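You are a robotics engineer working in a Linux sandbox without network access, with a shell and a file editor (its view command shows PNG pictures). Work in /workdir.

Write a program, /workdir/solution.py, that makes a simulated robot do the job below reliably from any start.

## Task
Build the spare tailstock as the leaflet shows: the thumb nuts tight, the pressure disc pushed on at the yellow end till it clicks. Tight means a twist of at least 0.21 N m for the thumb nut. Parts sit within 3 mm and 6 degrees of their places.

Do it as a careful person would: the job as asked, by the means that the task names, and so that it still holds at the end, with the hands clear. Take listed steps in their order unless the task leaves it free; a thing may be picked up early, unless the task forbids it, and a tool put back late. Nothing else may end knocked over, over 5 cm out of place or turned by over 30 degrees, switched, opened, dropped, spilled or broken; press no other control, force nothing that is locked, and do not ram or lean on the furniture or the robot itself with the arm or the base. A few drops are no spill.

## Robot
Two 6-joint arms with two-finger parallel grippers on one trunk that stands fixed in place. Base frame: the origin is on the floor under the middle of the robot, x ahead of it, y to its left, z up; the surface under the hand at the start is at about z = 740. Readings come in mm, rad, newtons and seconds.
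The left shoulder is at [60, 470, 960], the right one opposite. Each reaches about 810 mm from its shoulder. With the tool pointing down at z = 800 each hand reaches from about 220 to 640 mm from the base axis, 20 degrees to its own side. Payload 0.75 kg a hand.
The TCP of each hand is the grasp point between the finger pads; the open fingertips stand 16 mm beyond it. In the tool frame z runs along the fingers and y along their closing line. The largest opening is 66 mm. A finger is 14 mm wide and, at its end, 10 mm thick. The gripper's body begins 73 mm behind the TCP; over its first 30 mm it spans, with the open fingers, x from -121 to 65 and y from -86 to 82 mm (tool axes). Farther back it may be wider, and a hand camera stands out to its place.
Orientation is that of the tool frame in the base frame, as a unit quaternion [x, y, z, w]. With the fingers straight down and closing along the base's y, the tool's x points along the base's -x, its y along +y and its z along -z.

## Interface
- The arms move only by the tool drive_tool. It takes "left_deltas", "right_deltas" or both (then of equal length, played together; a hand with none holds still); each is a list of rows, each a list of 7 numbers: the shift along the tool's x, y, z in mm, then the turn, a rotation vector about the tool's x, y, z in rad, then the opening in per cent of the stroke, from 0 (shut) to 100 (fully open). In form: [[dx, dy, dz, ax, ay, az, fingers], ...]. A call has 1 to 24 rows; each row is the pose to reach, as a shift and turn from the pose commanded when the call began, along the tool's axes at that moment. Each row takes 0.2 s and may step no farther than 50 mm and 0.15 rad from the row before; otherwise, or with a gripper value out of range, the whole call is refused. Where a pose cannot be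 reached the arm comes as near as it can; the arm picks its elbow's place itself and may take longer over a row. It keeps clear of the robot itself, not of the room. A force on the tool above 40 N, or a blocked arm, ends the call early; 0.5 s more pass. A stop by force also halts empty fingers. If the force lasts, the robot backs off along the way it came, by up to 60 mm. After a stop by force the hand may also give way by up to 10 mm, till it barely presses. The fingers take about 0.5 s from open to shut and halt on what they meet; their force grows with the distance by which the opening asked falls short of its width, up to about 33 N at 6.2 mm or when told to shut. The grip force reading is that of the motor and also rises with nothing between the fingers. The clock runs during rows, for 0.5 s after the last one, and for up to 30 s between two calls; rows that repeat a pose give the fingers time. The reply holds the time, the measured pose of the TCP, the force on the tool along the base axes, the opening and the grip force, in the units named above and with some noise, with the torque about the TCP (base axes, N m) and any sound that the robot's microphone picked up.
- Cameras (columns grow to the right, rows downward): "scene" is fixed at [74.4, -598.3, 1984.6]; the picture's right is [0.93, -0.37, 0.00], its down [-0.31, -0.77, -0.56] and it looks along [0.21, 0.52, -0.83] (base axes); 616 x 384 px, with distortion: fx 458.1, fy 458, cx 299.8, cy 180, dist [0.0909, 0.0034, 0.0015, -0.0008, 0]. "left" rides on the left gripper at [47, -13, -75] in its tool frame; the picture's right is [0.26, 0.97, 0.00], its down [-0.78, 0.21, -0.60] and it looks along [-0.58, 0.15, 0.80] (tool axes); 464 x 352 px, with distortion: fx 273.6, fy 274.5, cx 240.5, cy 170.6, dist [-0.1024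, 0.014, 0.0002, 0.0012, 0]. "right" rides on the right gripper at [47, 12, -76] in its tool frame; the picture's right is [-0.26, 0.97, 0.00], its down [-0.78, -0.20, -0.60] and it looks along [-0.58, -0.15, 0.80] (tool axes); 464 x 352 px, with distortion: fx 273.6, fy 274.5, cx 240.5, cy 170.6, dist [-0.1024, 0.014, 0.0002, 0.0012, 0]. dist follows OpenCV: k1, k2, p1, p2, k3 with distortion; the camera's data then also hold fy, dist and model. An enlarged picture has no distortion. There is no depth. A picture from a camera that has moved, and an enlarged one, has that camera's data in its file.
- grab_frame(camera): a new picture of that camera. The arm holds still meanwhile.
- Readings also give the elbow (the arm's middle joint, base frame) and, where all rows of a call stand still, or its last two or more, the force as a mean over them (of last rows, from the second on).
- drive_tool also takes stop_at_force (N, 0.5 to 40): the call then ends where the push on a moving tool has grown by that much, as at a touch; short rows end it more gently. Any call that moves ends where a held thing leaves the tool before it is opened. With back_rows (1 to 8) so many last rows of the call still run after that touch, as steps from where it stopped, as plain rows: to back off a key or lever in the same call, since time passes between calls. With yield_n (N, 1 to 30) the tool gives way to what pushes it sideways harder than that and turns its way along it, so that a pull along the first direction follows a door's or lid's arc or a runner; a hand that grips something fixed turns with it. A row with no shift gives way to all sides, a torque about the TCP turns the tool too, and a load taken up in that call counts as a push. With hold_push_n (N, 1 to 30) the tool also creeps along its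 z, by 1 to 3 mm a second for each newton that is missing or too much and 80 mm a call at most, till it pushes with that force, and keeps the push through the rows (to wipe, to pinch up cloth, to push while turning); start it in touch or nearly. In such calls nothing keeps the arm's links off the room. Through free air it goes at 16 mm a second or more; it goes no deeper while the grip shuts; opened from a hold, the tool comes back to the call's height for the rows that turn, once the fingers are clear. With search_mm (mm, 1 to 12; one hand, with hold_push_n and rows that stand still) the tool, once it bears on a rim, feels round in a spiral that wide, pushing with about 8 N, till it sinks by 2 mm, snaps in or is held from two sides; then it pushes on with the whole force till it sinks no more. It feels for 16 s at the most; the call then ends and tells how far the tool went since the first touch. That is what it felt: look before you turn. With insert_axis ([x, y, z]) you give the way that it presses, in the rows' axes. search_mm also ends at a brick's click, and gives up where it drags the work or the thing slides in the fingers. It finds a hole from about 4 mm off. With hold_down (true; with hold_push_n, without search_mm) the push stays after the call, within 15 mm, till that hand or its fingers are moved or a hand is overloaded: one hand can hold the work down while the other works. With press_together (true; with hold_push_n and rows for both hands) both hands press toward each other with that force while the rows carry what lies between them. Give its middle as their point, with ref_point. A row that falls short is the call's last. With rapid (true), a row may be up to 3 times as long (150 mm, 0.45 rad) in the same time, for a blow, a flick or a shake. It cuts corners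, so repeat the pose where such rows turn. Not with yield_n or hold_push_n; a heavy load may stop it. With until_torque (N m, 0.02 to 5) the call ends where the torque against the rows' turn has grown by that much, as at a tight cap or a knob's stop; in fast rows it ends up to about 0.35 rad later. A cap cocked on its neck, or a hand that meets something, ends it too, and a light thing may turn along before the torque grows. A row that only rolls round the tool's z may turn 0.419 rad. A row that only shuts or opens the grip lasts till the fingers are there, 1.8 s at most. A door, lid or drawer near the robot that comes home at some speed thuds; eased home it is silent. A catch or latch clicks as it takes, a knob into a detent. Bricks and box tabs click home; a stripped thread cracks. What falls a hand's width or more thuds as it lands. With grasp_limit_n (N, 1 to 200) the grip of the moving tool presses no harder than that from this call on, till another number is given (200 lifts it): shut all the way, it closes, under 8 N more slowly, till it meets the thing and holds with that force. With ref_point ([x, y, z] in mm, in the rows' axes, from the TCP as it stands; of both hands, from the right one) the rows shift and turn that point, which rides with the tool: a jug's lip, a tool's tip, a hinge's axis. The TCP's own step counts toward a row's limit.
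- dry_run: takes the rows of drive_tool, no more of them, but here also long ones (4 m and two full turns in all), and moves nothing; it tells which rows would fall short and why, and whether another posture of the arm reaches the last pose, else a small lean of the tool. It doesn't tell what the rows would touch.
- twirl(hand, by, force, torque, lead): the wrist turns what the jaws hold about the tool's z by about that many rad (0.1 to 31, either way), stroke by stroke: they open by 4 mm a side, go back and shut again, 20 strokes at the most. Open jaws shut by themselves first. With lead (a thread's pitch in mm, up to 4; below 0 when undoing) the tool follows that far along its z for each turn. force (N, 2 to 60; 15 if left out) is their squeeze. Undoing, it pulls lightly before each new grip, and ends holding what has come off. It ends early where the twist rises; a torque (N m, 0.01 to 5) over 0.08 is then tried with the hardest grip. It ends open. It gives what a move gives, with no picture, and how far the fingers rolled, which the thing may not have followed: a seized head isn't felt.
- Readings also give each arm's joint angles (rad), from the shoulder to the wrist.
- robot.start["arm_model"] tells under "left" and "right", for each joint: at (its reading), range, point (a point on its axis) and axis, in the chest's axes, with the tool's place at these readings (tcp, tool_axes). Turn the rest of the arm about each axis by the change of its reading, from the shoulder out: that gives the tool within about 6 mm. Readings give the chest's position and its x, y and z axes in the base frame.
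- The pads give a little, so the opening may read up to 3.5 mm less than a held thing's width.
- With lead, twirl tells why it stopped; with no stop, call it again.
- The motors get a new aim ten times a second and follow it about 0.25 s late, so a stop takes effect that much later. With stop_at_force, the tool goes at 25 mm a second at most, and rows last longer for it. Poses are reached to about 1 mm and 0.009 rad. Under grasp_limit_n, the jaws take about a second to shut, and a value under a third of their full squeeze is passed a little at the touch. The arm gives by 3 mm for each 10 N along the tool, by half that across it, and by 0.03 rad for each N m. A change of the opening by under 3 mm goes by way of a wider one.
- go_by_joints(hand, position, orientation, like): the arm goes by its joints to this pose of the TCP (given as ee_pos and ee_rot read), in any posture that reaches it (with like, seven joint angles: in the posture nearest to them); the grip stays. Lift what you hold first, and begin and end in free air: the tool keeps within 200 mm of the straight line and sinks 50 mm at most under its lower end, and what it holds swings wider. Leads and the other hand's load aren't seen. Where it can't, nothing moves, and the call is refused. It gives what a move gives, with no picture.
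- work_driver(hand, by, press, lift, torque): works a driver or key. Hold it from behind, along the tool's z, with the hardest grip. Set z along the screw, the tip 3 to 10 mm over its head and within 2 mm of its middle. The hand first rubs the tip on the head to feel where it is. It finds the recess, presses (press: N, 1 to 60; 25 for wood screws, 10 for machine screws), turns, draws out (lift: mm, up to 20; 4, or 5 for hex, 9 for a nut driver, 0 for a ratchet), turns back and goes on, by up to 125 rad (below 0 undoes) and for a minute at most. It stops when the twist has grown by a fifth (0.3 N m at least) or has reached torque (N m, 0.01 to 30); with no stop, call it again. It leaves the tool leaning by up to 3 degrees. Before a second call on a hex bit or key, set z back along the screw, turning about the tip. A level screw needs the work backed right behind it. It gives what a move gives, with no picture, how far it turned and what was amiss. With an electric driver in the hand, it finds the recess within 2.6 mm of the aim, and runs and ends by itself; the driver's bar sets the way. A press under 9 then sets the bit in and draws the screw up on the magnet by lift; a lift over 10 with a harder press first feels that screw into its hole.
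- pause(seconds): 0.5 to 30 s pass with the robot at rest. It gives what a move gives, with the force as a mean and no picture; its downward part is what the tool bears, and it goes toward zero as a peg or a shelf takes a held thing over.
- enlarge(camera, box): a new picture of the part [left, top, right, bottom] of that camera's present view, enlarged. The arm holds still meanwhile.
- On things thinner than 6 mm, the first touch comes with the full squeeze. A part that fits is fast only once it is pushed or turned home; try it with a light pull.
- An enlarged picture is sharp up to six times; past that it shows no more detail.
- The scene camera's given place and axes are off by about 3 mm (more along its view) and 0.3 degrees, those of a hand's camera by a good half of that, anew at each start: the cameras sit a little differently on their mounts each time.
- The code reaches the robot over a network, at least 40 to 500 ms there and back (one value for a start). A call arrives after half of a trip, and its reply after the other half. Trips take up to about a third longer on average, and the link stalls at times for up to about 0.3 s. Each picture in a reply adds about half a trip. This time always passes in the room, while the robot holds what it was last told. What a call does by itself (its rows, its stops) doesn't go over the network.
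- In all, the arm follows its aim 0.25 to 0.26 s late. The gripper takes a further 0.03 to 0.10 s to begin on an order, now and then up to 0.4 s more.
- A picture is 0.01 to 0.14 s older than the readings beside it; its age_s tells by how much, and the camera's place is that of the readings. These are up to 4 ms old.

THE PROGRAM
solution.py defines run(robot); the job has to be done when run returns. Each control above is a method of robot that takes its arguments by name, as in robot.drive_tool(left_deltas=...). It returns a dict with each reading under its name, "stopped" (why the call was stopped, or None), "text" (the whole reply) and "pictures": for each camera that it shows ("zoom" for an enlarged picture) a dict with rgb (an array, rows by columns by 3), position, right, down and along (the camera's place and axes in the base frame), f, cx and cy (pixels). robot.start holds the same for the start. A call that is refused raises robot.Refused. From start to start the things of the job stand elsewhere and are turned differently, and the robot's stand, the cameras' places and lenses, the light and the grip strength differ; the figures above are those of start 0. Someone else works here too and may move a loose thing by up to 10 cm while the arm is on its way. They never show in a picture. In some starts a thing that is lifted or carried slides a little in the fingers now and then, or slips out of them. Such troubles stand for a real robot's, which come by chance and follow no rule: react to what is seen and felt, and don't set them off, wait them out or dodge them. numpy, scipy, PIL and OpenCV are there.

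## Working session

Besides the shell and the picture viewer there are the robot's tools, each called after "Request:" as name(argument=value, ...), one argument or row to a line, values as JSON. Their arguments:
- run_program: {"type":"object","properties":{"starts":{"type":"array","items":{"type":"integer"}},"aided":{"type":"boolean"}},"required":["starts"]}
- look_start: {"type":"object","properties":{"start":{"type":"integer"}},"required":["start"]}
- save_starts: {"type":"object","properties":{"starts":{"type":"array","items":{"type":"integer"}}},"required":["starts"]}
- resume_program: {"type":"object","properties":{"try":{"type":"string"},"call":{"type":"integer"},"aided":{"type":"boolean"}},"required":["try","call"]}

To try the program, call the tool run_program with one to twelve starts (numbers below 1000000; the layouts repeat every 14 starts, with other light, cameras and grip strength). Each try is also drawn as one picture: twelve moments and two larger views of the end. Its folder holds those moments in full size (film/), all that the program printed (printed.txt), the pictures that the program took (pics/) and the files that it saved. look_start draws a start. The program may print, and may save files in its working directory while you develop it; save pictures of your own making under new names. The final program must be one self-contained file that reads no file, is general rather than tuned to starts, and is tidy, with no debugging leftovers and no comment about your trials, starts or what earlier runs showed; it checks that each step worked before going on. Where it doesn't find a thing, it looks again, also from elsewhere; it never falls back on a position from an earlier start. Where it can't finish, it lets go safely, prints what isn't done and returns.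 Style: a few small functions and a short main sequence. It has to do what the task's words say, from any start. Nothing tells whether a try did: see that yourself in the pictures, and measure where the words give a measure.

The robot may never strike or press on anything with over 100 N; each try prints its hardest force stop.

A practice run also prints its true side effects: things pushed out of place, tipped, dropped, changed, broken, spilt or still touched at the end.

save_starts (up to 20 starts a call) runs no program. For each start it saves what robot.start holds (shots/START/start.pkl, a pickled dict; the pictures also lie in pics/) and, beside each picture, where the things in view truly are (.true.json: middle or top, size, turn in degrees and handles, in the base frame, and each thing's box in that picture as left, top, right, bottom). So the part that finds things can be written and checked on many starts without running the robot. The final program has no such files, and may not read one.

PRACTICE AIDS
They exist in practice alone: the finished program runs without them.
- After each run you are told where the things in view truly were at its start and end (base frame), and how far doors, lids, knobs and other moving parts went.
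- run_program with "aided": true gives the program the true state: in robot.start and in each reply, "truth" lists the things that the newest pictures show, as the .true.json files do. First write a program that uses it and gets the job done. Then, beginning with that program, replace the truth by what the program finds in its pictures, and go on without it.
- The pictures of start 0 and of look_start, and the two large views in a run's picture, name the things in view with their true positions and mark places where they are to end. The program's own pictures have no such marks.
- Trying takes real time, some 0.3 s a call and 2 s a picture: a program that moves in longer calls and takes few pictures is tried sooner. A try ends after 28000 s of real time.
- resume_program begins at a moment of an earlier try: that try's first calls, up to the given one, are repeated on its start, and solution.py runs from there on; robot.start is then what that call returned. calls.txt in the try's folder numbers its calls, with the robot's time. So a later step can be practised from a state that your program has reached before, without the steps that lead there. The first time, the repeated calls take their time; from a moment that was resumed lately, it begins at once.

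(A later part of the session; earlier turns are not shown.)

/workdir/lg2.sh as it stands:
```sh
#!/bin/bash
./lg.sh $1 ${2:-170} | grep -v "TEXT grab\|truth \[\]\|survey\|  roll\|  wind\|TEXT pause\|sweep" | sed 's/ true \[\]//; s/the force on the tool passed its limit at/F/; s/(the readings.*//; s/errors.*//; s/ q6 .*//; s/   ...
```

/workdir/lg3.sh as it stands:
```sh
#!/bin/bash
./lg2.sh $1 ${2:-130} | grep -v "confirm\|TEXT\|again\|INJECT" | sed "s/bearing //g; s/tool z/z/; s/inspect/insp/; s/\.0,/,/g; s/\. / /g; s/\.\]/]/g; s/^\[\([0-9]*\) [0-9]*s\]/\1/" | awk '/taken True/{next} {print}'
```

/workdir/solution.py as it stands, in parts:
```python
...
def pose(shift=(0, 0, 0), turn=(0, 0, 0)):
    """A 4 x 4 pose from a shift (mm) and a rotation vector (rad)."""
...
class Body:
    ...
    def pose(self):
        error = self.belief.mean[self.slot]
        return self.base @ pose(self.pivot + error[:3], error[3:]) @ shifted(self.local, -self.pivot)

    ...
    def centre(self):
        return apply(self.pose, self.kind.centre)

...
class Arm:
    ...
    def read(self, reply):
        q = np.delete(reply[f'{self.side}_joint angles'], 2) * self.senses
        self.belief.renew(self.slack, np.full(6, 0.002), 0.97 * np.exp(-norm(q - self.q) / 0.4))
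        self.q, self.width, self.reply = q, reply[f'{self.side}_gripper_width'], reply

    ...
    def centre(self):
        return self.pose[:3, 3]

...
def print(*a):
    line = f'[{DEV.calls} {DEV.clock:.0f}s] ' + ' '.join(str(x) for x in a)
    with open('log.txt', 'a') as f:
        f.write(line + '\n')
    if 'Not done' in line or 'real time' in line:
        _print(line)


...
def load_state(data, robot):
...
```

View /workdir/tmp/a.png

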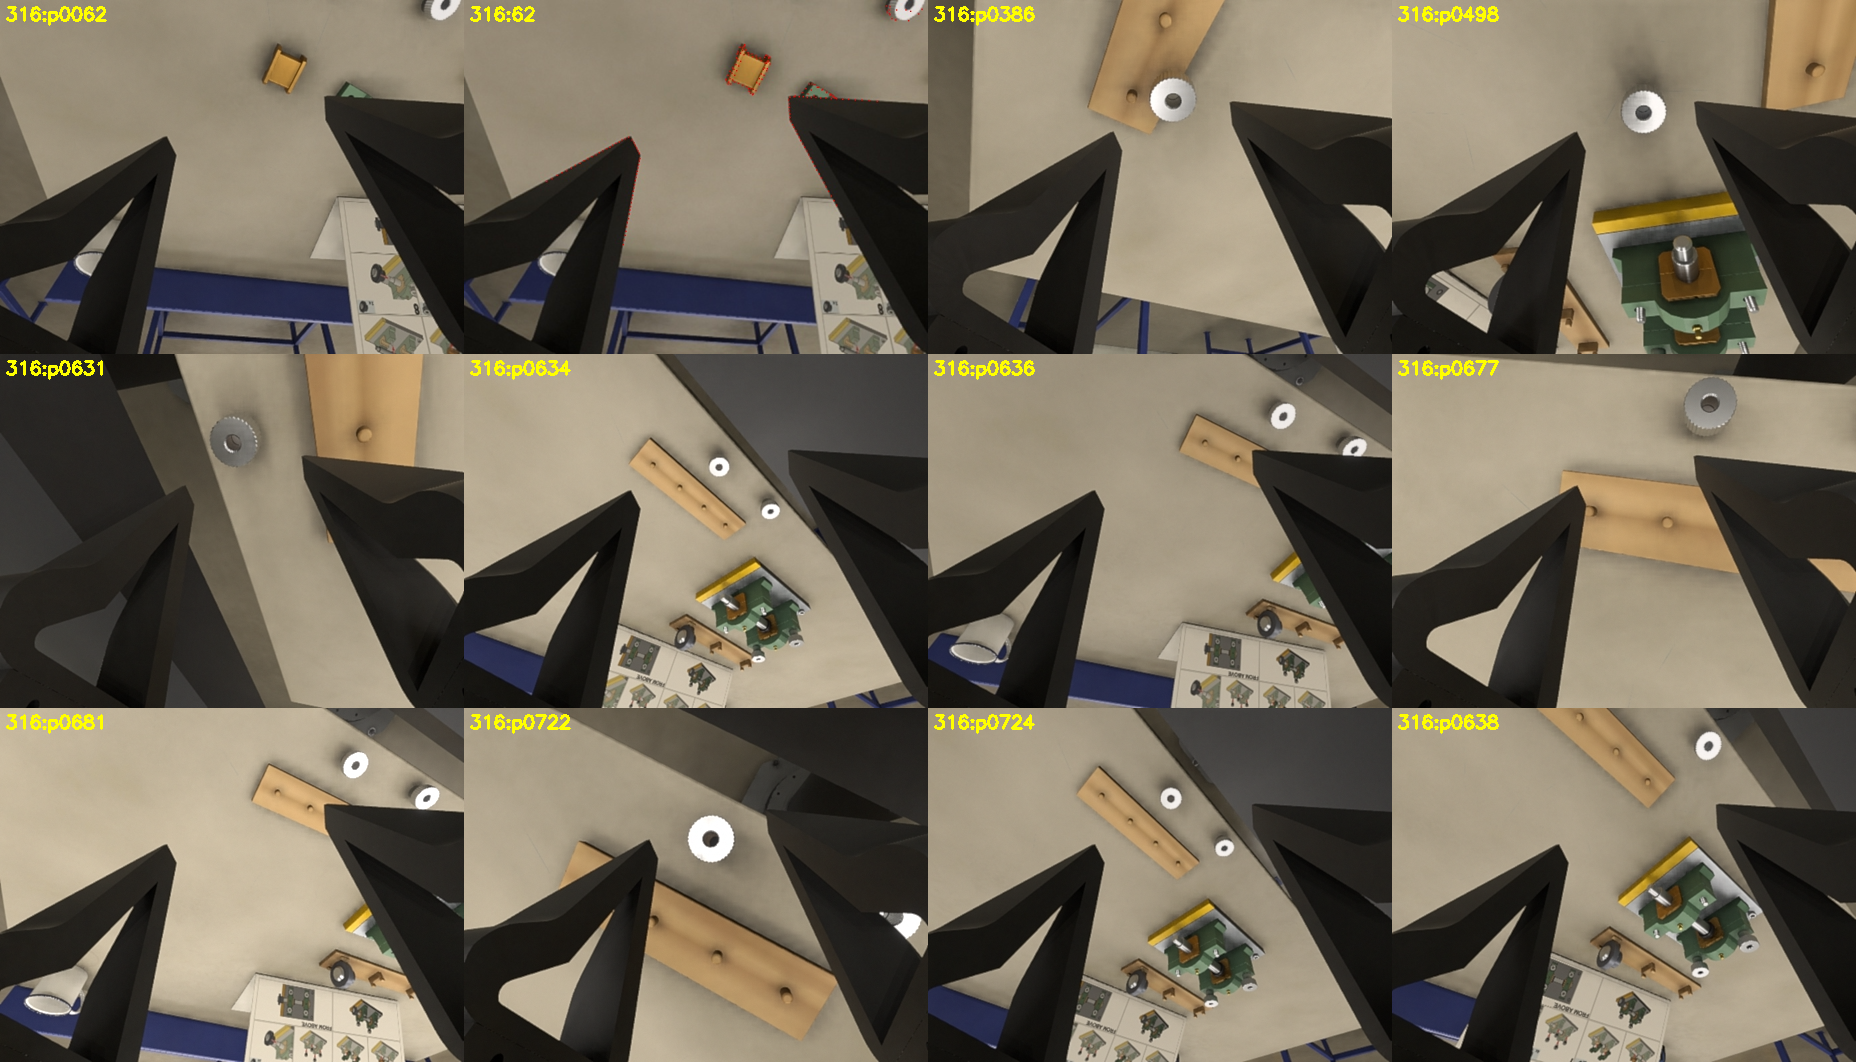

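```bash
cd /workdir && export OMP_NUM_THREADS=1 OPENBLAS_NUM_THREADS=1 && cat t37.py; cat devlib.py | head -40; cat > tmp/f.py <<'EOF'
import sys,glob; sys.path.insert(0,'/workdir')
from solution import *
import solution
for d in sorted(glob.glob('runs/034_start*')):
    fs=sorted(glob.glob(d+'/c0*.state'))
    print(d,[load_state(open(f,'rb').read(),None).front for f in (fs[0],fs[-1])], load_state(open(fs[0],'rb').read(),None).plate.centre.round())
b=load_state(open('runs/034_start316/s0631.state','rb').read(),None); print(b.front, b.camera.pose[:3,3], b.belief.mean[b.camera.slot])
EOF
python3 tmp/f.py
```

```text
"""replay find on a stored hand view: run kind n1 n2 ...  (all lying things of the kind near the view are forgotten)"""
import sys
from devlib import *
import solution as S
S.print=lambda *a:None
S.confirmed=lambda b,v,t:True
def replay(run,kname,n,forget=True,upset=True,verbose=True):
    kind=getattr(S,kname)
    b=load(f'runs/{run}/s{n:04d}.state'); side,p,truth=pickle.load(open(f'runs/{run}/p{n:04d}.pkl','rb'))
    S.DEV.bench=b
    if not hasattr(b,'upset'):
        b.upset=set()
        for t in b.things: t.odd=False
    if upset: b.upset.add(kind)
    b.decoys=[]; arm=b.arms[side=='right']
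    spot=S.on_level(S.frame_of(p),S.lens_of(p),[[232,150]],TABLE)[0]
    if forget is True:
        for t in b.lying(kind):
            if norm(t.centre-spot)<200: t.local=None
    if not b.missing(kind):
        if not b.lying(kind): return None
        far=max(b.lying(kind),key=lambda t:norm(t.centre-spot)); far.local=None
    view,top=S.View(p,arm.camera),S.from_above([p],arm.camera,spot[:2]-190,spot[:2]+190)
    log=[]; f0=S.fit; g0=S.guesses; ideas=[]
    def g(*a):
        for x in g0(*a): ideas.append(x); yield x
    def f(view,body,others,enough=.45,search=True):
        r=f0(view,body,others,enough,search)
        if enough==2: log.append(r)
        return r
    ev=S.evidence_for(b,top,kind)
    S.fit,S.guesses=f,g; t0=time.time()
    found=S.find(b,top,kind,view); S.fit,S.guesses=f0,g0
    R=sorted([(r.share+i[0]/2-i[2]/10,r.share,r.seen,i[0],i[2],apply(r.pose,kind.centre).round(),r.pose[2,:3].round(2)) for r,i in zip(log,ideas)],key=lambda x:-x[0])
    if verbose:
        print(run,n,len(ideas),'ideas %.1fs'%(time.time()-t0),'found',[(t.centre.round(),t.odd) for t in found])
        for x in R[:verbose+3]: print('    %.2f share %.2f/%d score %.2f %s'%x[:5],*x[5:])
    return b,view,top,ev,found,R,truth
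if __name__=='__main__':
    ims=[]
    for n in sys.argv[3:]:
        b,view,top,ev,found,R,truth=replay(sys.argv[1],sys.argv[2],int(n))
        ims+= [draw(view,[(t.kind,t.pose) for t in found]), np.uint8(np.dstack([ev.clip(0,1)*255]*3)*.6+top.rgb.clip(0,255)*.4)]
    tile(ims,4)
from lib import *
import pickle,glob,time,json
np.set_printoptions(precision=2,suppress=True,linewidth=170)
def draw(view,solids,scale=1,colour=(255,0,0),img=None):
    im=cv2.resize(np.uint8(view.rgb.clip(0,255)),None,fx=scale,fy=scale,interpolation=cv2.INTER_CUBIC) if img is None else img
    for i,(s,T) in enumerate(solids):
        try: e=view.edges(s,T,solids[:i]+solids[i+1:],T[:3,3],step=3)
        except Exception as ex: continue
        for p in e.pixel:
            u,v=((p+.5)*scale).astype(int)
            im[v:v+1+(scale>1.9),u:u+1+(scale>1.9)]=colour
    return im
def tile(ims,cols,name='tmp/a.png'):
    h=max(i.shape[0] for i in ims); w=max(i.shape[1] for i in ims)
    out=np.zeros((h*((len(ims)+cols-1)//cols),w*cols,3),np.uint8)
    for k,i in enumerate(ims): out[k//cols*h:k//cols*h+i.shape[0],k%cols*w:k%cols*w+i.shape[1]]=i
    cv2.imwrite(name,out[...,::-1])
def load(path):
    import solution
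    return solution.load_state(open(path,'rb').read(),None)
def pic(path):
    d=json.load(open(path[:-4]+'.json')); d['rgb']=cv2.imread(path)[...,::-1].copy(); return d
```

```bash
cd /workdir && python3 - <<'EOF'
import cv2,glob,numpy as np
d='runs/034_start316/pics/'
fs=['000_scene.png']+[f'{n:03d}_zoom.png' for n in range(7,15)]
ims=[cv2.imread(d+f) for f in fs]
print([None if i is None else i.shape for i in ims])
ims=[cv2.resize(i,(616,384)) for i in ims if i is not None]
while len(ims)%3: ims.append(0*ims[0])
cv2.imwrite('tmp/b.png',np.vstack([np.hstack(ims[k:k+3]) for k in range(0,len(ims),3)]))
EOF
```

```text
[(384, 616, 3), None, None, (385, 616, 3), (385, 616, 3), (385, 616, 3), (385, 616, 3), (385, 616, 3), (385, 616, 3)][ WARN:0@0.047] global loadsave.cpp:275 findDecoder imread_('runs/034_start316/pics/007_zoom.png'): can't open/read file: check file path/integrity
[ WARN:0@0.048] global loadsave.cpp:275 findDecoder imread_('runs/034_start316/pics/008_zoom.png'): can't open/read file: check file path/integrity
```

View /workdir/tmp/b.png

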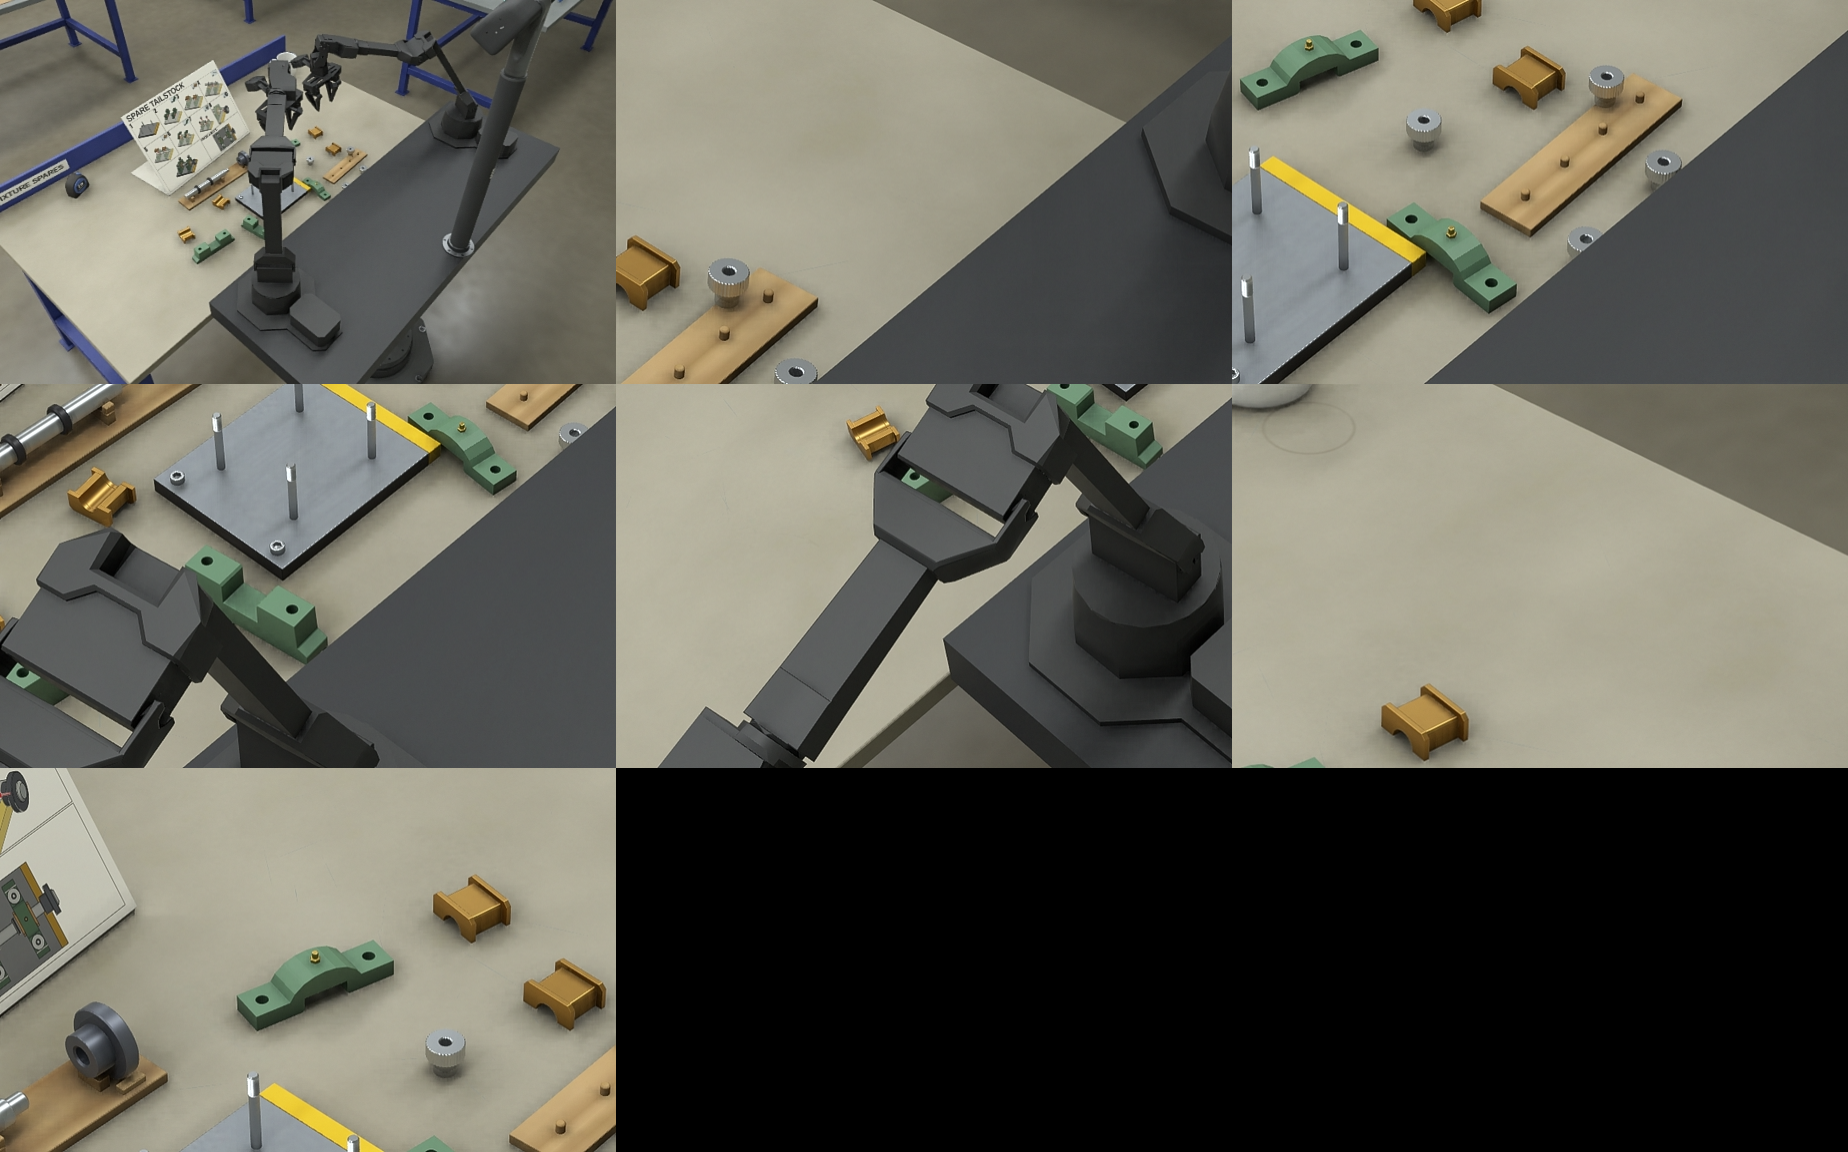

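```bash
cd /workdir && export OMP_NUM_THREADS=1 OPENBLAS_NUM_THREADS=1 && sed -i 's/print(/solution._print(/' tmp/f.py && python3 tmp/f.py
```

```text
runs/034_start308 [250, 250] [439. 147. 781.]
runs/034_start309 [247, 247] [441. 100. 781.]
runs/034_start310 [245, 245] [434.  -5. 781.]
runs/034_start311 [250, 250] [443. 148. 781.]
runs/034_start312 [253, 253] [441. 198. 781.]
runs/034_start313 [197, 197] [385. 150. 781.]
runs/034_start314 [198, 198] [394. 151. 781.]
runs/034_start315 [238, 238] [437. 202. 781.]
runs/034_start316 [246, 246] [397. 144. 781.]
runs/034_start317 [248, 248] [438.  -3. 781.]
runs/034_start318 [198, 198] [381.  -2. 781.]
runs/034_start319 [255, 255] [437.  99. 781.]
246 [-531.1 1028.2 2039.9] [0. 0. 0. 0. 0. 0.]
```

```bash
cd /workdir && ./lg3.sh 034_start317 150 | head -120
```

```text
30 ===== 0 a block real 98 
32 insp block left [337 275 761] -> [(([340.3, 279.6, 761 ]), 1.0)]
32 take block left at [340 280 761] z [-0 -0 -1] cost 7.1 legs 2 w 28 relay [280 20 740]
51 insp block right [282 18 761] -> [(([281.1, 20.4, 761 ]), 1.0)]
51 take block right at [281 20 761] z [-0 0.09 -1 ] cost 2.2 legs 1 w 28 relay None
67 mounted True [-0.46 -0.16 0.26 0.38 -0.29 0.02] tool [-1.04 -0.4 21.67]
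70 SEATED leave True [-0.05 0.06 -0.11 0.39 -0.26 -0.08] tool [-4.29 -0.77 66.65]
70 ===== 1 a block real 239 
76 insp block left [651 323 761] -> [(([655.5, 328.8, 761 ]), 1.0)]
76 take block left at [656 329 761] z [ 0.27 0.32 -0.91] cost 5.1 legs 1 w 28 relay None
91 mounted True [ 1.22 -0.62 0.27 -0.33 -0.19 -0.09] tool [-1.62 -0.45 21.27]
94 SEATED leave True [ 0.91 -0.42 0.23 0.61 0.16 -0.31] tool [-11.74 -1.22 65.63]
94 ===== 2 a lower shell real 303 
97 insp shell left [455 235 750] -> [(([457.6, 241.8, 750.4]), 1.0)]
97 take shell left at [458 242 750] z [-0 0 -1] cost 5.6 legs 2 w 37.2 relay [300 0 740]
114 insp shell right [301 -1 750] -> [(([300.4, -0.5, 750.4]), 1.0)]
114 take shell right at [300 -0 750] z [ 0 0.09 -1 ] cost 2.0 legs 1 w 37.2 relay None
121 STOPPED drive_tool stopped in row 18 (right hand): the held thing left the tool; the commanded pose is now the measured one
121 SLIPPED shell from [300 -0 787] at [435 -50 857] w 0.0 rows 18
129 search [435 -50 740] [('shell', (([436., 8., 766]), -1.0))]
132 insp shell right [436 8 766] -> [(([437.9, 7.6, 766.2]), -1.0)]
138 insp shell left [438 8 766] -> [(([438 , 8.2, 768.3]), -1.0)]
138 take shell left at [438 8 768] z [ 0.07 0.01 -1 ] cost 16.3 legs 3 w 37.2 relay [400 200 761]
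154 insp shell left [342 130 750] -> [(([346.4, 135 , 750.4]), 1.0)]
154 take shell left at [346 135 750] z [-0 -0 -1] cost 5.8 legs 2 w 34.3 relay [300 10 740]
172 insp shell right [300 9 750] -> [(([299.6, 8.9, 750.3]), 1.0)]
172 take shell right at [300 9 750] z [-0 0.09 -1 ] cost 2.0 legs 1 w 37.2 relay None
186 mounted True [ 0.12 0.28 0.7 0.3 -0.01 0.13] tool [-1.68 0.31 18.49]
189 SEATED leave True [0.22 0.31 0.83 0.25 0.09 0.09] tool [-2.36 -0.39 64.62]
189 ===== 3 a lower shell real 918 
195 insp shell left [401 200 750] -> [(([399.9, 198.5, 750.1]), -1.0)]
195 take shell left at [400 199 750] z [-0 -0.69 -0.72] cost 10.5 legs 2 w 37.2 relay [325 249 763]
211 insp shell left [320 239 763] -> [(([321 , 240.9, 763 ]), 0.0)]
211 take shell left at [321 241 763] z [ 0.35 0.61 -0.71] cost 3.8 legs 1 w 37.2 relay None
229 mounted True [ 1.32 -1.18 1.09 -0.16 -0.63 -0.34] tool [-4.64 -0.95 17.84]
232 SEATED leave True [ 1.33 -1.1 1.08 0.02 -0.31 -0.34] tool [-22.33 -0.65 60.79]
232 ===== 4 the spindle real 1387 
236 insp spindle left [599 90 773] -> [(([598.5, 90.9, 773 ]), 0.0)]
236 take spindle left at [599 91 773] z [ 0.53 -0.23 -0.81] cost 14.6 legs 1 w 20 relay None
242 heave 1237 -> 1121 20
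253 mounted True [ 1.55 -0.93 -1 2.52 -0.37 0.63] tool [-1.42 9.33 7.16]
256 SEATED leave True [ 1.09 -1.08 -1.09 1.35 -0.33 0.19] tool [-16.38 16.49 48.62]
256 ===== 5 an upper shell real 1485 
262 insp shell right [ 527 -325 750] -> [(([ 525.4, -321 , 750.3]), -1.0)]
262 take shell right at [ 525 -321 750] z [ 0 -0 -1] cost 3.4 legs 1 w 34.3 relay None
278 mounted True [ 0.97 -0.22 0.99 -0.42 -0.06 0.07] tool [ 0.95 -0.89 6.61]
281 SEATED leave True [ 0.85 -0.21 0.95 -0.27 0.09 0.03] tool [ 0.33 -2.35 47.25]
281 ===== 6 an upper shell real 1577 
284 insp shell right [ 415 -326 750] -> [(([ 413.3, -321 , 750.4]), -1.0)]
284 take shell right at [ 413 -321 750] z [ 0.22 -0.45 -0.87] cost 5.6 legs 1 w 34.3 relay None
305 mounted True [ 0.59 -0.02 2.13 -0.1 -0.18 -0.54] tool [ 0.56 -5.24 2.73]
308 SEATED leave True [-0.46 -0.17 1.98 -0.21 -0.6 -0.1 ] tool [ 1.28 -15.57 49.45]
308 ===== 7 a cap real 1665 
310 insp cap right [ 507 -182 759] -> [(([ 507 , -181.1, 758.7]), 1.0)]
310 take cap right at [ 507 -181 759] z [ 0.05 0.07 -1 ] cost 2.8 legs 1 w 28 relay None
333 mounted True [ 0.86 0.63 0.46 0.16 -0.45 0.31] tool [-0.7 0.52 32.67]
336 SEATED leave True [ 0.71 0.77 0.33 0.42 -0.46 0.18] tool [-1.26 1.46 80.4 ]
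336 ===== 8 a cap real 1750 
340 insp cap right [ 626 -239 759] -> [(([ 625.2, -237 , 758.7]), 1.0)]
340 take cap right at [ 625 -237 759] z [ 0.39 0.51 -0.77] cost 5.6 legs 1 w 28 relay None
357 mounted True [ 0.21 1 1.03 0.2 0.21 -0.15] tool [-5.74 0.85 34.42]
360 SEATED leave True [-0 1 0.72 0.43 0.02 -0.04] tool [-18.35 -0.26 77.77]
360 ===== 9 a thumb nut real 1823 
366 insp nut left [339 -67 753] -> [(([337.3, -65.5, 753.5]), 1.0)]
366 take nut left at [337 -65 753] z [ 0.17 -0.02 -0.98] cost 5.1 legs 1 w 27.2 relay None
368 taken False width 38.5 of 27.2
371 insp nut left [337 -65 753] -> [(([343.4, -64.7, 753.5]), -1.0)]
377 insp nut right [ 508 -412 754] -> [(([ 506.2, -408.6, 753.5]), 1.0)]
379 insp nut right [ 422 -202 754] -> [(([ 422.8, -200.8, 753.5]), 1.0)]
381 insp nut right [ 315 -247 763] -> [(([ 314.3, -242.6, 762.5]), 1.0)]
381 take nut right at [ 314 -243 763] z [ 0 0 -1] cost 7.9 legs 2 w 27.2 relay [300 0 740]
398 insp nut left [301 1 754] -> [(([300.8, -0.2, 753.5]), 1.0)]
398 take nut left at [301 -0 754] z [-0.02 -0.17 -0.98] cost 4.3 legs 1 w 27.2 relay None
414 STOPPED drive_tool stopped in row 13 (left hand): F 40 N 
417 mounted True [-0.57 -0.25 8.72 -0.06 -0.19 0.05] tool [ 0.34 -1 40.06]
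504 SEATED tighten True [ 0.31 0.1 0.07 -0.67 -0.42 0.05] tool [-7.75 5.59 77.45]
504 ===== 10 a thumb nut real 2323 
507 insp nut right [ 423 -201 754] -> [(([ 422.8, -201 , 753.5]), 1.0)]
507 take nut right at [ 423 -201 754] z [-0 -0 -1] cost 5.6 legs 2 w 27.2 relay [300 0 740]
524 insp nut left [301 2 754] -> [(([300.7, 0.7, 753.5]), 1.0)]
524 take nut left at [301 1 754] z [ 0 0 -1] cost 2.1 legs 1 w 27.2 relay None
538 mounted True [-0.05 -0.24 8.57 0.05 -0.14 -0.02] tool [ 0.85 0.18 42.32]
613 SEATED tighten True [-0.66 0.33 1.37 0.38 0.62 -0.15] tool [-0.46 0.57 78.28]
613 ===== 11 a thumb nut real 2582 
618 insp nut right [ 506 -409 754] -> [(([ 505.2, -408.3, 753.5]), 1.0)]
618 take nut right at [ 505 -408 753] z [ 0.15 0.08 -0.98] cost 4.2 legs 1 w 27.2 relay None
636 mounted True [ 1 0.83 7.47 0.68 -1.94 -0.14] tool [ 0.15 0.37 39.66]
729 SEATED tighten True [ 1.34 0.03 0.84 0.01 -2.66 -0.15] tool [-5.81 -1.33 77.47]
729 ===== 12 a thumb nut real 2933 
734 insp nut left [343 -65 754] -> [(([343.5, -64.5, 753.5]), -1.0)]
734 take nut left at [343 -65 754] z [ 0.76 -0.07 -0.64] cost 11.8 legs 3 w 16.8 relay [327 172 754]
751 insp nut right [320 161 754] -> [(([319.9, 163.4, 753.7]), 0.0)]
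751 take nut right at [320 163 754] z [ 0.3 0.49 -0.82] cost 7.1 legs 2 w 27.2 relay [ 470 -160 740]
769 insp nut right [ 471 -160 754] -> [(([ 472.3, -161.1, 753.5]), 1.0)]
769 take nut right at [ 472 -161 754] z [-0 -0 -1] cost 2.0 legs 1 w 27.2 relay None
785 mounted True [-0.02 0.24 7.14 -0.24 -1.08 -0 ] tool [ 0.95 -0.16 36.24]
877 SEATED tighten True [ 0.65 0.04 1.02 -0.01 -2 0.17] tool [ 0.72 -1.55 76.15]
877 ===== 13 the pressure disc real 3371 
879 insp disc right [632 -72 777] -> [(([634.5, -67.2, 777.1]), 0.0)]
879 take disc right at [635 -67 777] z [ 0.41 0.36 -0.84] cost 5.4 legs 1 w 56 relay None
```

```bash
cd /workdir && ./lg3.sh 034_start319 150 | awk '/===== 5/{p=1} p' | head -120
```

```text
149 ===== 5 an upper shell real 475 
153 insp shell right [ 412 -286 750] -> [(([ 407.9, -284 , 750.4]), -1.0)]
153 take shell right at [ 408 -284 750] z [ 0.03 -0.42 -0.91] cost 5.1 legs 1 w 34.3 relay None
159 STOPPED drive_tool stopped in row 6 (right hand): the held thing left the tool; the commanded pose is now the measured one
159 SLIPPED shell from [ 407 -281 763] at [ 408 -279 795] w 0.0 rows 6
167 search [ 408 -279 740] [('shell', (([ 409., -283., 750]), -1.0))]
170 insp shell right [ 409 -283 750] -> [(([ 408.6, -282.7, 750.5]), -1.0)]
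170 take shell right at [ 409 -283 750] z [ 0.03 -0.42 -0.91] cost 5.3 legs 1 w 34.3 relay None
210 mounted True [ 1.56 0.08 3.14 0.08 -0.3 0.01] tool [ 1.65 -4.72 3.65]
213 SEATED leave True [-0.08 0.5 1.55 0.29 -6.43 -0.36] tool [ 3.35 -14.12 51.45]
213 ===== 6 an upper shell real 721 
216 insp shell right [ 490 -200 750] -> [(([ 491 , -199.6, 750.4]), -1.0)]
216 take shell right at [ 491 -200 750] z [-0 0 -1] cost 6.2 legs 2 w 34.3 relay [400 -70 761]
237 insp shell left [402 -69 750] -> [(([400.7, -69.1, 750.4]), -1.0)]
237 take shell left at [401 -69 750] z [ 0.3 -0.17 -0.94] cost 4.2 legs 1 w 34.3 relay None
256 mounted True [ 1.02 -0.59 1.78 0.27 -0.33 -0.01] tool [0.92 3.91 2.06]
259 SEATED leave True [ 1.15 -1.04 1.66 0.01 -0.3 -0.01] tool [ 1.56 10.61 48.39]
259 ===== 7 a cap real 899 
262 insp cap right [ 478 -384 759] -> [(([ 478.2, -384.4, 758.7]), 1.0)]
262 take cap right at [ 478 -384 759] z [ 0 0 -1] cost 6.8 legs 2 w 28 relay [ 400 -100 740]
279 insp cap left [401 -99 759] -> [(([ 401.3, -100.2, 758.8]), 1.0)]
279 take cap left at [ 401 -100 759] z [ 0.21 -0.37 -0.91] cost 4.8 legs 1 w 28 relay None
295 mounted True [ 0.92 -0.06 1.62 -0.54 -0.13 -0.06] tool [-2.32 0.26 33.92]
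298 SEATED leave True [ 0.73 -0.15 0.48 0.09 -0.01 -0.09] tool [-12.14 0.17 79 ]
298 ===== 8 a cap real 1065 
303 insp cap right [ 644 -113 759] -> [(([ 641.5, -108.1, 758.7]), 1.0)]
303 take cap right at [ 641 -108 759] z [ 0.25 0.54 -0.81] cost 11.7 legs 2 w 28 relay [ 400 -100 740]
321 insp cap left [401 -99 759] -> [(([ 400.7, -100.4, 758.7]), 1.0)]
321 take cap left at [ 401 -100 759] z [ 0.25 -0.43 -0.87] cost 4.9 legs 1 w 28 relay None
339 mounted True [ 0.55 -1.27 0.68 -0.12 0.23 -0.06] tool [-2.37 -1.17 41.7 ]
342 SEATED leave True [ 0.62 -0.84 0.74 0.44 0.08 0.01] tool [-13.52 -1.18 84.13]
342 ===== 9 a thumb nut real 1246 
345 insp nut left [ 299 -142 754] -> [(([ 294.4, -146.2, 753.6]), 1.0)]
345 take nut left at [ 294 -146 754] z [ 0.02 -0.5 -0.87] cost 5.2 legs 2 w 27.2 relay [330 250 740]
347 taken False width 37.8 of 27.2
350 insp nut left [ 296 -145 760] -> [(([ 295.6, -145 , 762.6]), 1.0)]
350 take nut left at [ 296 -145 763] z [ 0.09 -0.49 -0.87] cost 5.0 legs 2 w 27.2 relay [330 250 740]
365 insp nut left [331 250 754] -> [(([331.1, 249.2, 753.5]), 1.0)]
365 take nut left at [331 249 754] z [-0 -0 -1] cost 2.1 legs 1 w 27.2 relay None
379 mounted True [ 0.04 -0.11 8.37 0.16 -0.27 -0.08] tool [ 0.84 0.21 38.68]
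479 SEATED tighten True [ 0.32 0.14 1.06 0.17 -0.04 -0.05] tool [-0.75 1.4 77.48]
479 ===== 10 a thumb nut real 1854 
482 insp nut left [ 465 -104 754] -> [(([ 464.6, -103.2, 753.5]), 1.0)]
482 take nut left at [ 465 -103 754] z [ 0.45 -0.46 -0.77] cost 6.0 legs 2 w 27.2 relay [330 250 740]
498 insp nut left [331 248 754] -> [(([329.3, 249.2, 753.5]), 1.0)]
498 take nut left at [329 249 754] z [-0 0 -1] cost 2.1 legs 1 w 27.2 relay None
515 mounted True [ 0.26 0.81 7.46 0.32 -0.45 0.16] tool [ 0.77 0.91 39.22]
611 SEATED tighten True [-0.51 0.55 0.5 0.59 0.28 0.06] tool [-2.14 1.74 76.15]
611 ===== 11 a thumb nut real 2197 
616 insp nut right [ 342 -187 763] -> [(([ 341.9, -186.6, 762.5]), 1.0)]
618 insp nut right [ 399 -218 754] -> [(([ 398.2, -218.3, 753.5]), 1.0)]
618 take nut right at [ 398 -218 754] z [-0 -0 -1] cost 7.3 legs 2 w 27.2 relay [390 -60 740]
635 insp nut left [391 -58 754] -> [(([390.6, -57.8, 753.5]), 1.0)]
635 take nut left at [391 -58 754] z [ 0.09 -0.15 -0.98] cost 5.2 legs 1 w 27.2 relay None
641 taken False width 38.2 of 27.2
644 insp nut left [391 -58 753] -> [(([390.7, -57.4, 753.5]), 1.0)]
644 take nut left at [391 -57 753] z [ 0.03 -0.17 -0.98] cost 5.8 legs 1 w 27.2 relay None
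660 mounted True [ 0.22 -0.1 7.09 -0.11 -0.52 -0.45] tool [-0.87 0.34 35.12]
682 SEATED tighten False [ 0.29 -0.26 6.98 -0.41 -0.6 -0.44] tool [-7.13 0.35 89.88]
685 insp nut left [482 52 833] -> [(([543.9, 105 , 753.6]), -0.0)]
690 insp nut right [ 342 -187 763] -> [(([ 341.2, -188.3, 762.5]), 1.0)]
690 take nut right at [ 341 -188 762] z [ 0 -0 -1] cost 7.3 legs 2 w 27.2 relay [390 -60 740]
708 insp nut left [390 -59 754] -> [(([390.7, -57.5, 753.4]), 1.0)]
708 take nut left at [391 -58 753] z [ 0.04 -0.17 -0.98] cost 5.7 legs 1 w 27.2 relay None
725 mounted True [ 0.45 -0.26 7.63 -0.22 -0.43 -0.01] tool [-0.93 0.36 37.83]
843 SEATED tighten True [ 0.31 -0.53 -0.11 -1.12 -0.61 0.03] tool [-10.47 1.16 77.53]
843 ===== 12 a thumb nut real 3028 
846 insp nut left [544 105 754] -> [(([544.7, 103.6, 753.6]), -0.0)]
850 insp nut left [545 104 754] -> [(([544.3, 104.6, 753.6]), 0.0)]
```

```bash
cd /workdir && awk '/^\[644 /{p=1} /^\[686 /{p=0} p' runs/034_start319/log.txt | cut -c1-230 | sed 's/ dq .*F \[/ F [/' | tail -48
```

```text
[654 1492s]     fit nut* 0.69/90 moved [ 0.73 -0.3   0.01] 0.8
[654 1492s]     fit nut* 0.66/85 moved [ 1.03 -0.38  0.06] 1.4
[654 1492s]     fit nut* 0.65/87 moved [ 0.93 -0.4   0.05] 1.3
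[655 1495s]       move l 3 by [  3.8  -0.5 -16.9] miss [ 0.6 -0.2  0.8] F [-8.2, 8.9, -4.5] R 572
[656 1495s]     fit plate 0.81/171 moved [ 0.14 -0.39  0.07] 0.1
[656 1495s]     fit nut* 0.70/87 moved [ 0.14 -0.04  0.02] 0.4
[656 1495s]     fit nut* 0.72/87 moved [ 0.09 -0.09  0.09] 0.2
[656 1495s]     fit nut* 0.70/87 moved [ 0.14 -0.1  -0.09] 0.6
[657 1498s]       move l 3 by [ -0.5  -0.2 -10.7] miss [-0.1  0.4 -2.5] F [-8.3, 9.5, -4.6] R 571
[658 1500s]       move l 2 by [ 0.2 -0.3 -7.6] miss [ 1.1 -0.1  3.8] F [-0.6, 0.0, 0.4] R 570
[659 1501s]       move l 2 by [-1.1  0.1 -4.7] miss [0.5 0.  4. ] F [-18.8, 18.6, -6.9] R 570
[660 1501s]     fit plate 0.82/158 moved [-0.23  0.37 -0.23] 0.1
[660 1501s]     fit nut* 0.68/91 moved [-0.47  0.14 -0.05] 0.5
[660 1501s]     fit nut* 0.68/88 moved [-0.33  0.13 -0.36] 1.3
[660 1501s]     fit nut* 0.69/89 moved [-0.16  0.04 -0.15] 2.0
[660 1501s]   mounted True [ 0.22 -0.1   7.09 -0.11 -0.52 -0.45] tool [-0.87  0.34 35.12] q6 2.57 w 26.3 F [-18.8, 18.6, -6.9] [-0.23, -0.34, -0.09]
[663 1508s]     back tq -0.00
[664 1508s]     fit plate 0.85/179 moved [-0.07  0.63 -0.12] 0.1
[664 1508s]     fit nut 0.80/87 moved [ 0.09 -0.2  -0.06] 0.3
[665 1511s]       move l 1 by [-1.3  0.2 12.1] miss [ 1.2 -0.4 -1.7] F [6.7, -6.6, -1.4] R 572
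[666 1512s]       move l 2 by [-1.2  0.3 -5.3] miss [ 2.6 -1.9  5. ] F [1.0, -1.5, 0.0] R 571
[667 1514s]       move l 3 by [-2.6  1.9 -5. ] miss [-0.6  1.4 -5.2] F [9.6, -9.8, -1.8] R 571
[669 1519s]     roll -2.40->2.58 0.4 True nut z 7.0 tool [-1.18  1.02 -3.8 ] w 26.4 tq -0.01
[671 1524s]     back tq 0.02
[672 1524s]     fit plate 0.85/161 moved [-0.37  0.02 -0.26] 0.1
[672 1524s]     fit nut 0.34/92 moved [0.3  0.01 5.58] 0.2
[672 1524s]     fit nut 0.35/95 moved [0.4  0.39 6.61] 0.2
[672 1524s]     fit nut 0.31/106 moved [ 0.32  0.82 13.58] 0.2
[673 1527s]       move l 1 by [ 1.6 -3.  12.2] miss [-1.5 -0.2  0.5] F [0.7, -1.4, -0.7] R 572
[674 1528s]       move l 2 by [ 1.5  0.2 -7.5] miss [-1.8  1.6 -5.7] F [16.5, -16.3, 0.3] R 571
[675 1530s]       move l 5 by [ 1.8 -1.6  5.7] miss [ 1.  -0.7  1.9] F [-1.8, 2.1, -2.2] R 571
[677 1535s]     roll -2.40->2.59 0.4 True nut z 7.0 tool [ 0.75 -0.7   1.69] w 0.0 tq -0.05
[679 1540s]     back tq -0.02
[680 1540s]     fit plate 0.86/179 moved [-0.01 -0.3   0.07] 0.1
[680 1540s]     fit nut 0.32/86 moved [-0.37  0.36  2.52] 0.2
[680 1540s]     fit nut 0.30/89 moved [ 0.03 -0.1   7.88] 0.2
[680 1540s]     fit nut 0.26/46 moved [  0.65   0.55 -32.96] 0.1
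[682 1544s]       move l 4 by [-6.8  0.8 44.5] miss [ 0.3 -0.8  4.9] F [-8.3, 8.6, -3.3] R 576
[682 1544s]   SEATED tighten False [ 0.29 -0.26  6.98 -0.41 -0.6  -0.44] tool [-7.13  0.35 89.88] q6 -2.39 w 34.8 F [-8.3, 8.6, -3.3] [-0.2, -0.23, -0.02]
[683 1551s]       move l 20 by [-5.3  6.7  6.3] miss [-0.9  1.3 -2.5] F [5.3, -7.3, -0.3] R 562
[684 1551s]     fit nut 0.74/38 moved [ 0.41 -0.03 -0.06] 0.5
[685 1551s]     fit nut 0.65/250 moved [-0.54  0.02 -0.29] 0.7
[685 1551s]     fit nut 0.65/249 moved [-0.57  0.02 -0.34] 0.8
[685 1551s]     fit nut 0.65/248 moved [-0.51  0.05 -0.41] 0.8
[685 1551s]   confirm True nut  [545. 106. 754.] [545. 105. 754.] [ 0. -1. -0.] true []
[685 1551s]     fit plate 0.85/95 moved [-0.12  0.32  0.31] 0.0
[685 1551s]     fit spindle rest 0.79/81 moved [ 0.73 -1.16  0.69] 0.1
[685 1551s] inspect nut left [482.  52. 833.] -> [(array([543.9, 105. , 753.6]), -0.0)]
```

```bash
cd /workdir && awk '/^\[413 /{p=1} /^\[470 /{p=0} p' runs/034_start318/log.txt | cut -c1-230 | sed 's/ dq .*F \[/ F [/' | grep -v "fit spindle\|fit disc\|fit nut board" | head -70
```

```text
[413 974s]   taken True width 26.8 of 27.2
[414 976s]       move r 4 by [ 0.  -0.  29.9] miss [ 0.5  0.7 -0.6] F [2.3, 0.3, -3.2] R 334
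[416 983s]       move r 21 by [ -1.3 365.1  87.4] miss [-1.8  0.1 -3.4] F [-2.5, -6.1, -4.9] R 587
[417 983s]     fit plate 0.82/41 moved [0.16 0.54 0.49] 0.1
[417 983s]     fit nut* 0.69/86 moved [0.2  0.27 0.13] 2.3
[417 983s]     fit nut* 0.66/88 moved [0.34 0.39 0.12] 2.8
[417 983s]     fit nut* 0.66/87 moved [ 0.08  0.33 -0.24] 2.7
[418 985s]       move r 3 by [  2.4   0.7 -16.8] miss [-0.2  1.1  0.3] F [9.6, 16.6, 0.6] R 591
[419 985s]     fit plate 0.84/40 moved [-0.64  0.18 -0.25] 0.1
[419 985s]     fit nut* 0.68/85 moved [ 0.06  0.08 -0.14] 0.6
[419 985s]     fit nut* 0.66/85 moved [-0.38 -0.16 -0.55] 0.1
[419 985s]     fit nut* 0.65/82 moved [-0.58 -0.28 -0.9 ] 0.1
[420 988s]       move r 3 by [ -0.3  -0.9 -10.6] miss [ 1.5 -0.4  2.1] F [-10.3, -18.5, -4.4] R 591
[421 990s]       move r 4 by [-1.5  0.3 -2.1] miss [-0.9  0.7  1.2] F [-6.2, -11.1, -4.0] R 591
[422 992s]       move r 3 by [  0.8  -0.7 -11.2] miss [ 0.8 -0.2  6.1] F [10.9, 19.2, 7.9] R 589
[422 992s]   sweep 3.5 short [ 0.8 -0.2  6.1]
[423 995s] STOPPED drive_tool stopped in row 17 (right hand): the force on the tool passed its limit at 40 N (the readings are from after the stop); the commanded pose is now the measured one
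[423 995s]       move r 21 by [-4.4  0.2 -6.1] miss [3.7 0.1 4.9] F [5.3, 9.4, 4.2] R 588
[424 997s] STOPPED drive_tool stopped in row 4 (right hand): the force on the tool passed its limit at 40 N (the readings are from after the stop); the commanded pose is now the measured one
[424 997s]       move r 2 by [-0.3 -0.1 -4.9] miss [-0.3 -0.3  5.3] F [-4.1, -8.8, -3.2] R 589
[425 998s]       move r 2 by [ 0.4  0.2 -6.2] miss [ 0.  -1.   5.8] F [-13.3, -25.4, -17.6] R 589
[426 998s]     fit plate 0.83/44 moved [-0.69 -0.49 -1.01] 0.2
[426 998s]     fit nut* 0.61/89 moved [-0.01  0.05 -0.1 ] 1.4
[426 998s]     fit nut* 0.61/87 moved [-0.26 -0.11 -0.55] 1.3
[426 998s]     fit nut* 0.63/89 moved [-0.04  0.13 -0.36] 1.8
[427 1001s] STOPPED drive_tool stopped in row 3 (right hand): the force on the tool passed its limit at 40 N (the readings are from after the stop); the commanded pose is now the measured one
[427 1001s]       move r 2 by [-0.   0.  10.1] miss [ -0.   -0.1 -10.1] F [-4.1, -9.6, -4.5] R 588
[428 1002s] STOPPED drive_tool stopped in row 4 (right hand): the force on the tool passed its limit at 40 N (the readings are from after the stop); the commanded pose is now the measured one
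[428 1002s]       move r 2 by [-0.   0.  10.1] miss [ 0.2  0.4 -9.5] F [-6.2, -9.8, -4.5] R 588
[429 1004s]       move r 2 by [-0.1  0.   9.5] miss [-2.9 -0.6 -4.1] F [-5.9, -9.9, -19.9] R 588
[430 1005s] STOPPED drive_tool stopped in row 4 (right hand): the held thing left the tool; the commanded pose is now the measured one
[430 1005s] SLIPPED nut from [335.  49. 857.] at [336.  52. 911.] w 0.0 rows 4
[432 1008s] TEXT grab_frame ['taken']
[433 1008s] TEXT grab_frame ['taken']
[433 1008s]   truth []
[433 1008s] again ['nut'] [336.  52. 911.]
[438 1028s]       move r 38 by [-335.6 -978.2  -27.3] miss [ 1.6 -0.4  0.8] F [1.3, -1.2, -3.0] R 486
[440 1035s]       move l 25 by [  18.2 -591.2   68.2] miss [-2.4  4.  -1.5] F [2.8, -2.9, 1.4] R 497
[441 1035s]     fit plate 0.80/177 moved [0.37 0.26 0.04] 0.0
[441 1035s]     fit nut 0.83/40 moved [-0.21  0.2   1.22] 0.6
[442 1035s]     fit nut 0.65/268 moved [-1.03  2.03  2.14] 1.9
[442 1035s]     fit nut 0.66/270 moved [-1.07  2.15  2.29] 1.7
[442 1035s]     fit nut 0.66/269 moved [-1.11  2.15  2.34] 1.9
[442 1035s]   confirm True nut odd [340.  49. 828.] [338.  51. 831.] [-0.01 -0.    1.  ] true []
[442 1035s] search [336.  52. 740.] [('nut', (array([338.,  51., 831.]), 1.0))]
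[443 1046s]       move l 3 by [ 47.5 -40.1 -80.8] miss [2.3 0.8 1.6] F [-2.8, 4.2, -1.2] R 517
[444 1046s]     fit nut 0.81/56 moved [-0.62 -0.06  0.26] 1.2
[445 1046s]     fit nut 0.70/260 moved [-0.2   0.55  0.33] 1.0
[445 1046s]     fit nut 0.68/265 moved [-0.21  0.69  0.44] 1.3
[445 1046s]     fit nut 0.68/272 moved [-0.06  0.68  0.4 ] 3.3
[445 1046s]   confirm True nut odd [337.  50. 832.] [337.  51. 832.] [-0.01  0.02  1.  ] true []
[445 1046s]     fit plate 0.83/100 moved [-0.7   0.06 -0.74] 0.1
[445 1046s] inspect nut left [338.  51. 831.] -> [(array([337.4,  51. , 833.1]), 1.0)]
[445 1046s] take nut left at [337.  51. 833.] tool z [-0.01  0.01 -1.  ] cost 2.1 legs 1 w 27.2 relay None
[446 1057s]       move l 2 by [ -0.6  -8.  -34.7] miss [ 3.  -0.5 -0.9] F [-1.8, 2.9, -0.7] R 519
[447 1057s]     fit nut 0.66/265 moved [ 1.02 -0.28  1.09] 0.2
[447 1057s]     fit nut 0.65/262 moved [ 1.07 -0.31  0.93] 0.5
[447 1057s]     fit nut 0.65/260 moved [ 1.08 -0.32  0.97] 0.5
[448 1059s]       move l 2 by [-2.1  0.3 -7.9] miss [-0.3 -1.4 -0.3] F [0.5, -1.1, -1.2] R 518
[449 1061s]       move l 3 by [  0.2   1.5 -13.7] miss [-0.9 -1.7 -0.9] F [3.5, -4.5, -1.6] R 515
[450 1062s]   taken True width 26.9 of 27.2
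[451 1064s]     roll 0.15->2.58 0.4 True nut z 7.8 tool [-0.68 -0.28 -0.44] w 26.9 tq 0.08
[453 1069s]     back tq 0.02
[454 1069s]     fit plate 0.86/42 moved [ 0.46 -0.31  0.13] 0.1
[454 1069s]     fit nut 0.79/91 moved [-0.48  0.04 -0.6 ] 0.1
[455 1072s]       move l 1 by [ 1.7 -0.7  8. ] miss [-1.1 -0.1 -0.9] F [3.3, -2.8, -1.4] R 516
[456 1073s]       move l 2 by [ 1.1  0.1 -6.1] miss [-1.5  0.5 -0.4] F [4.1, -7.5, 1.2] R 514
[457 1075s]       move l 4 by [ 1.5 -0.5  0.4] miss [-1.2  0.  -1. ] F [-3.3, 4.3, -3.3] R 514
[459 1080s]     roll -2.40->2.58 0.4 True nut z 7.2 tool [-0.01  0.22 -0.98] w 26.1 tq 0.05
[461 1084s]     back tq -0.03
```

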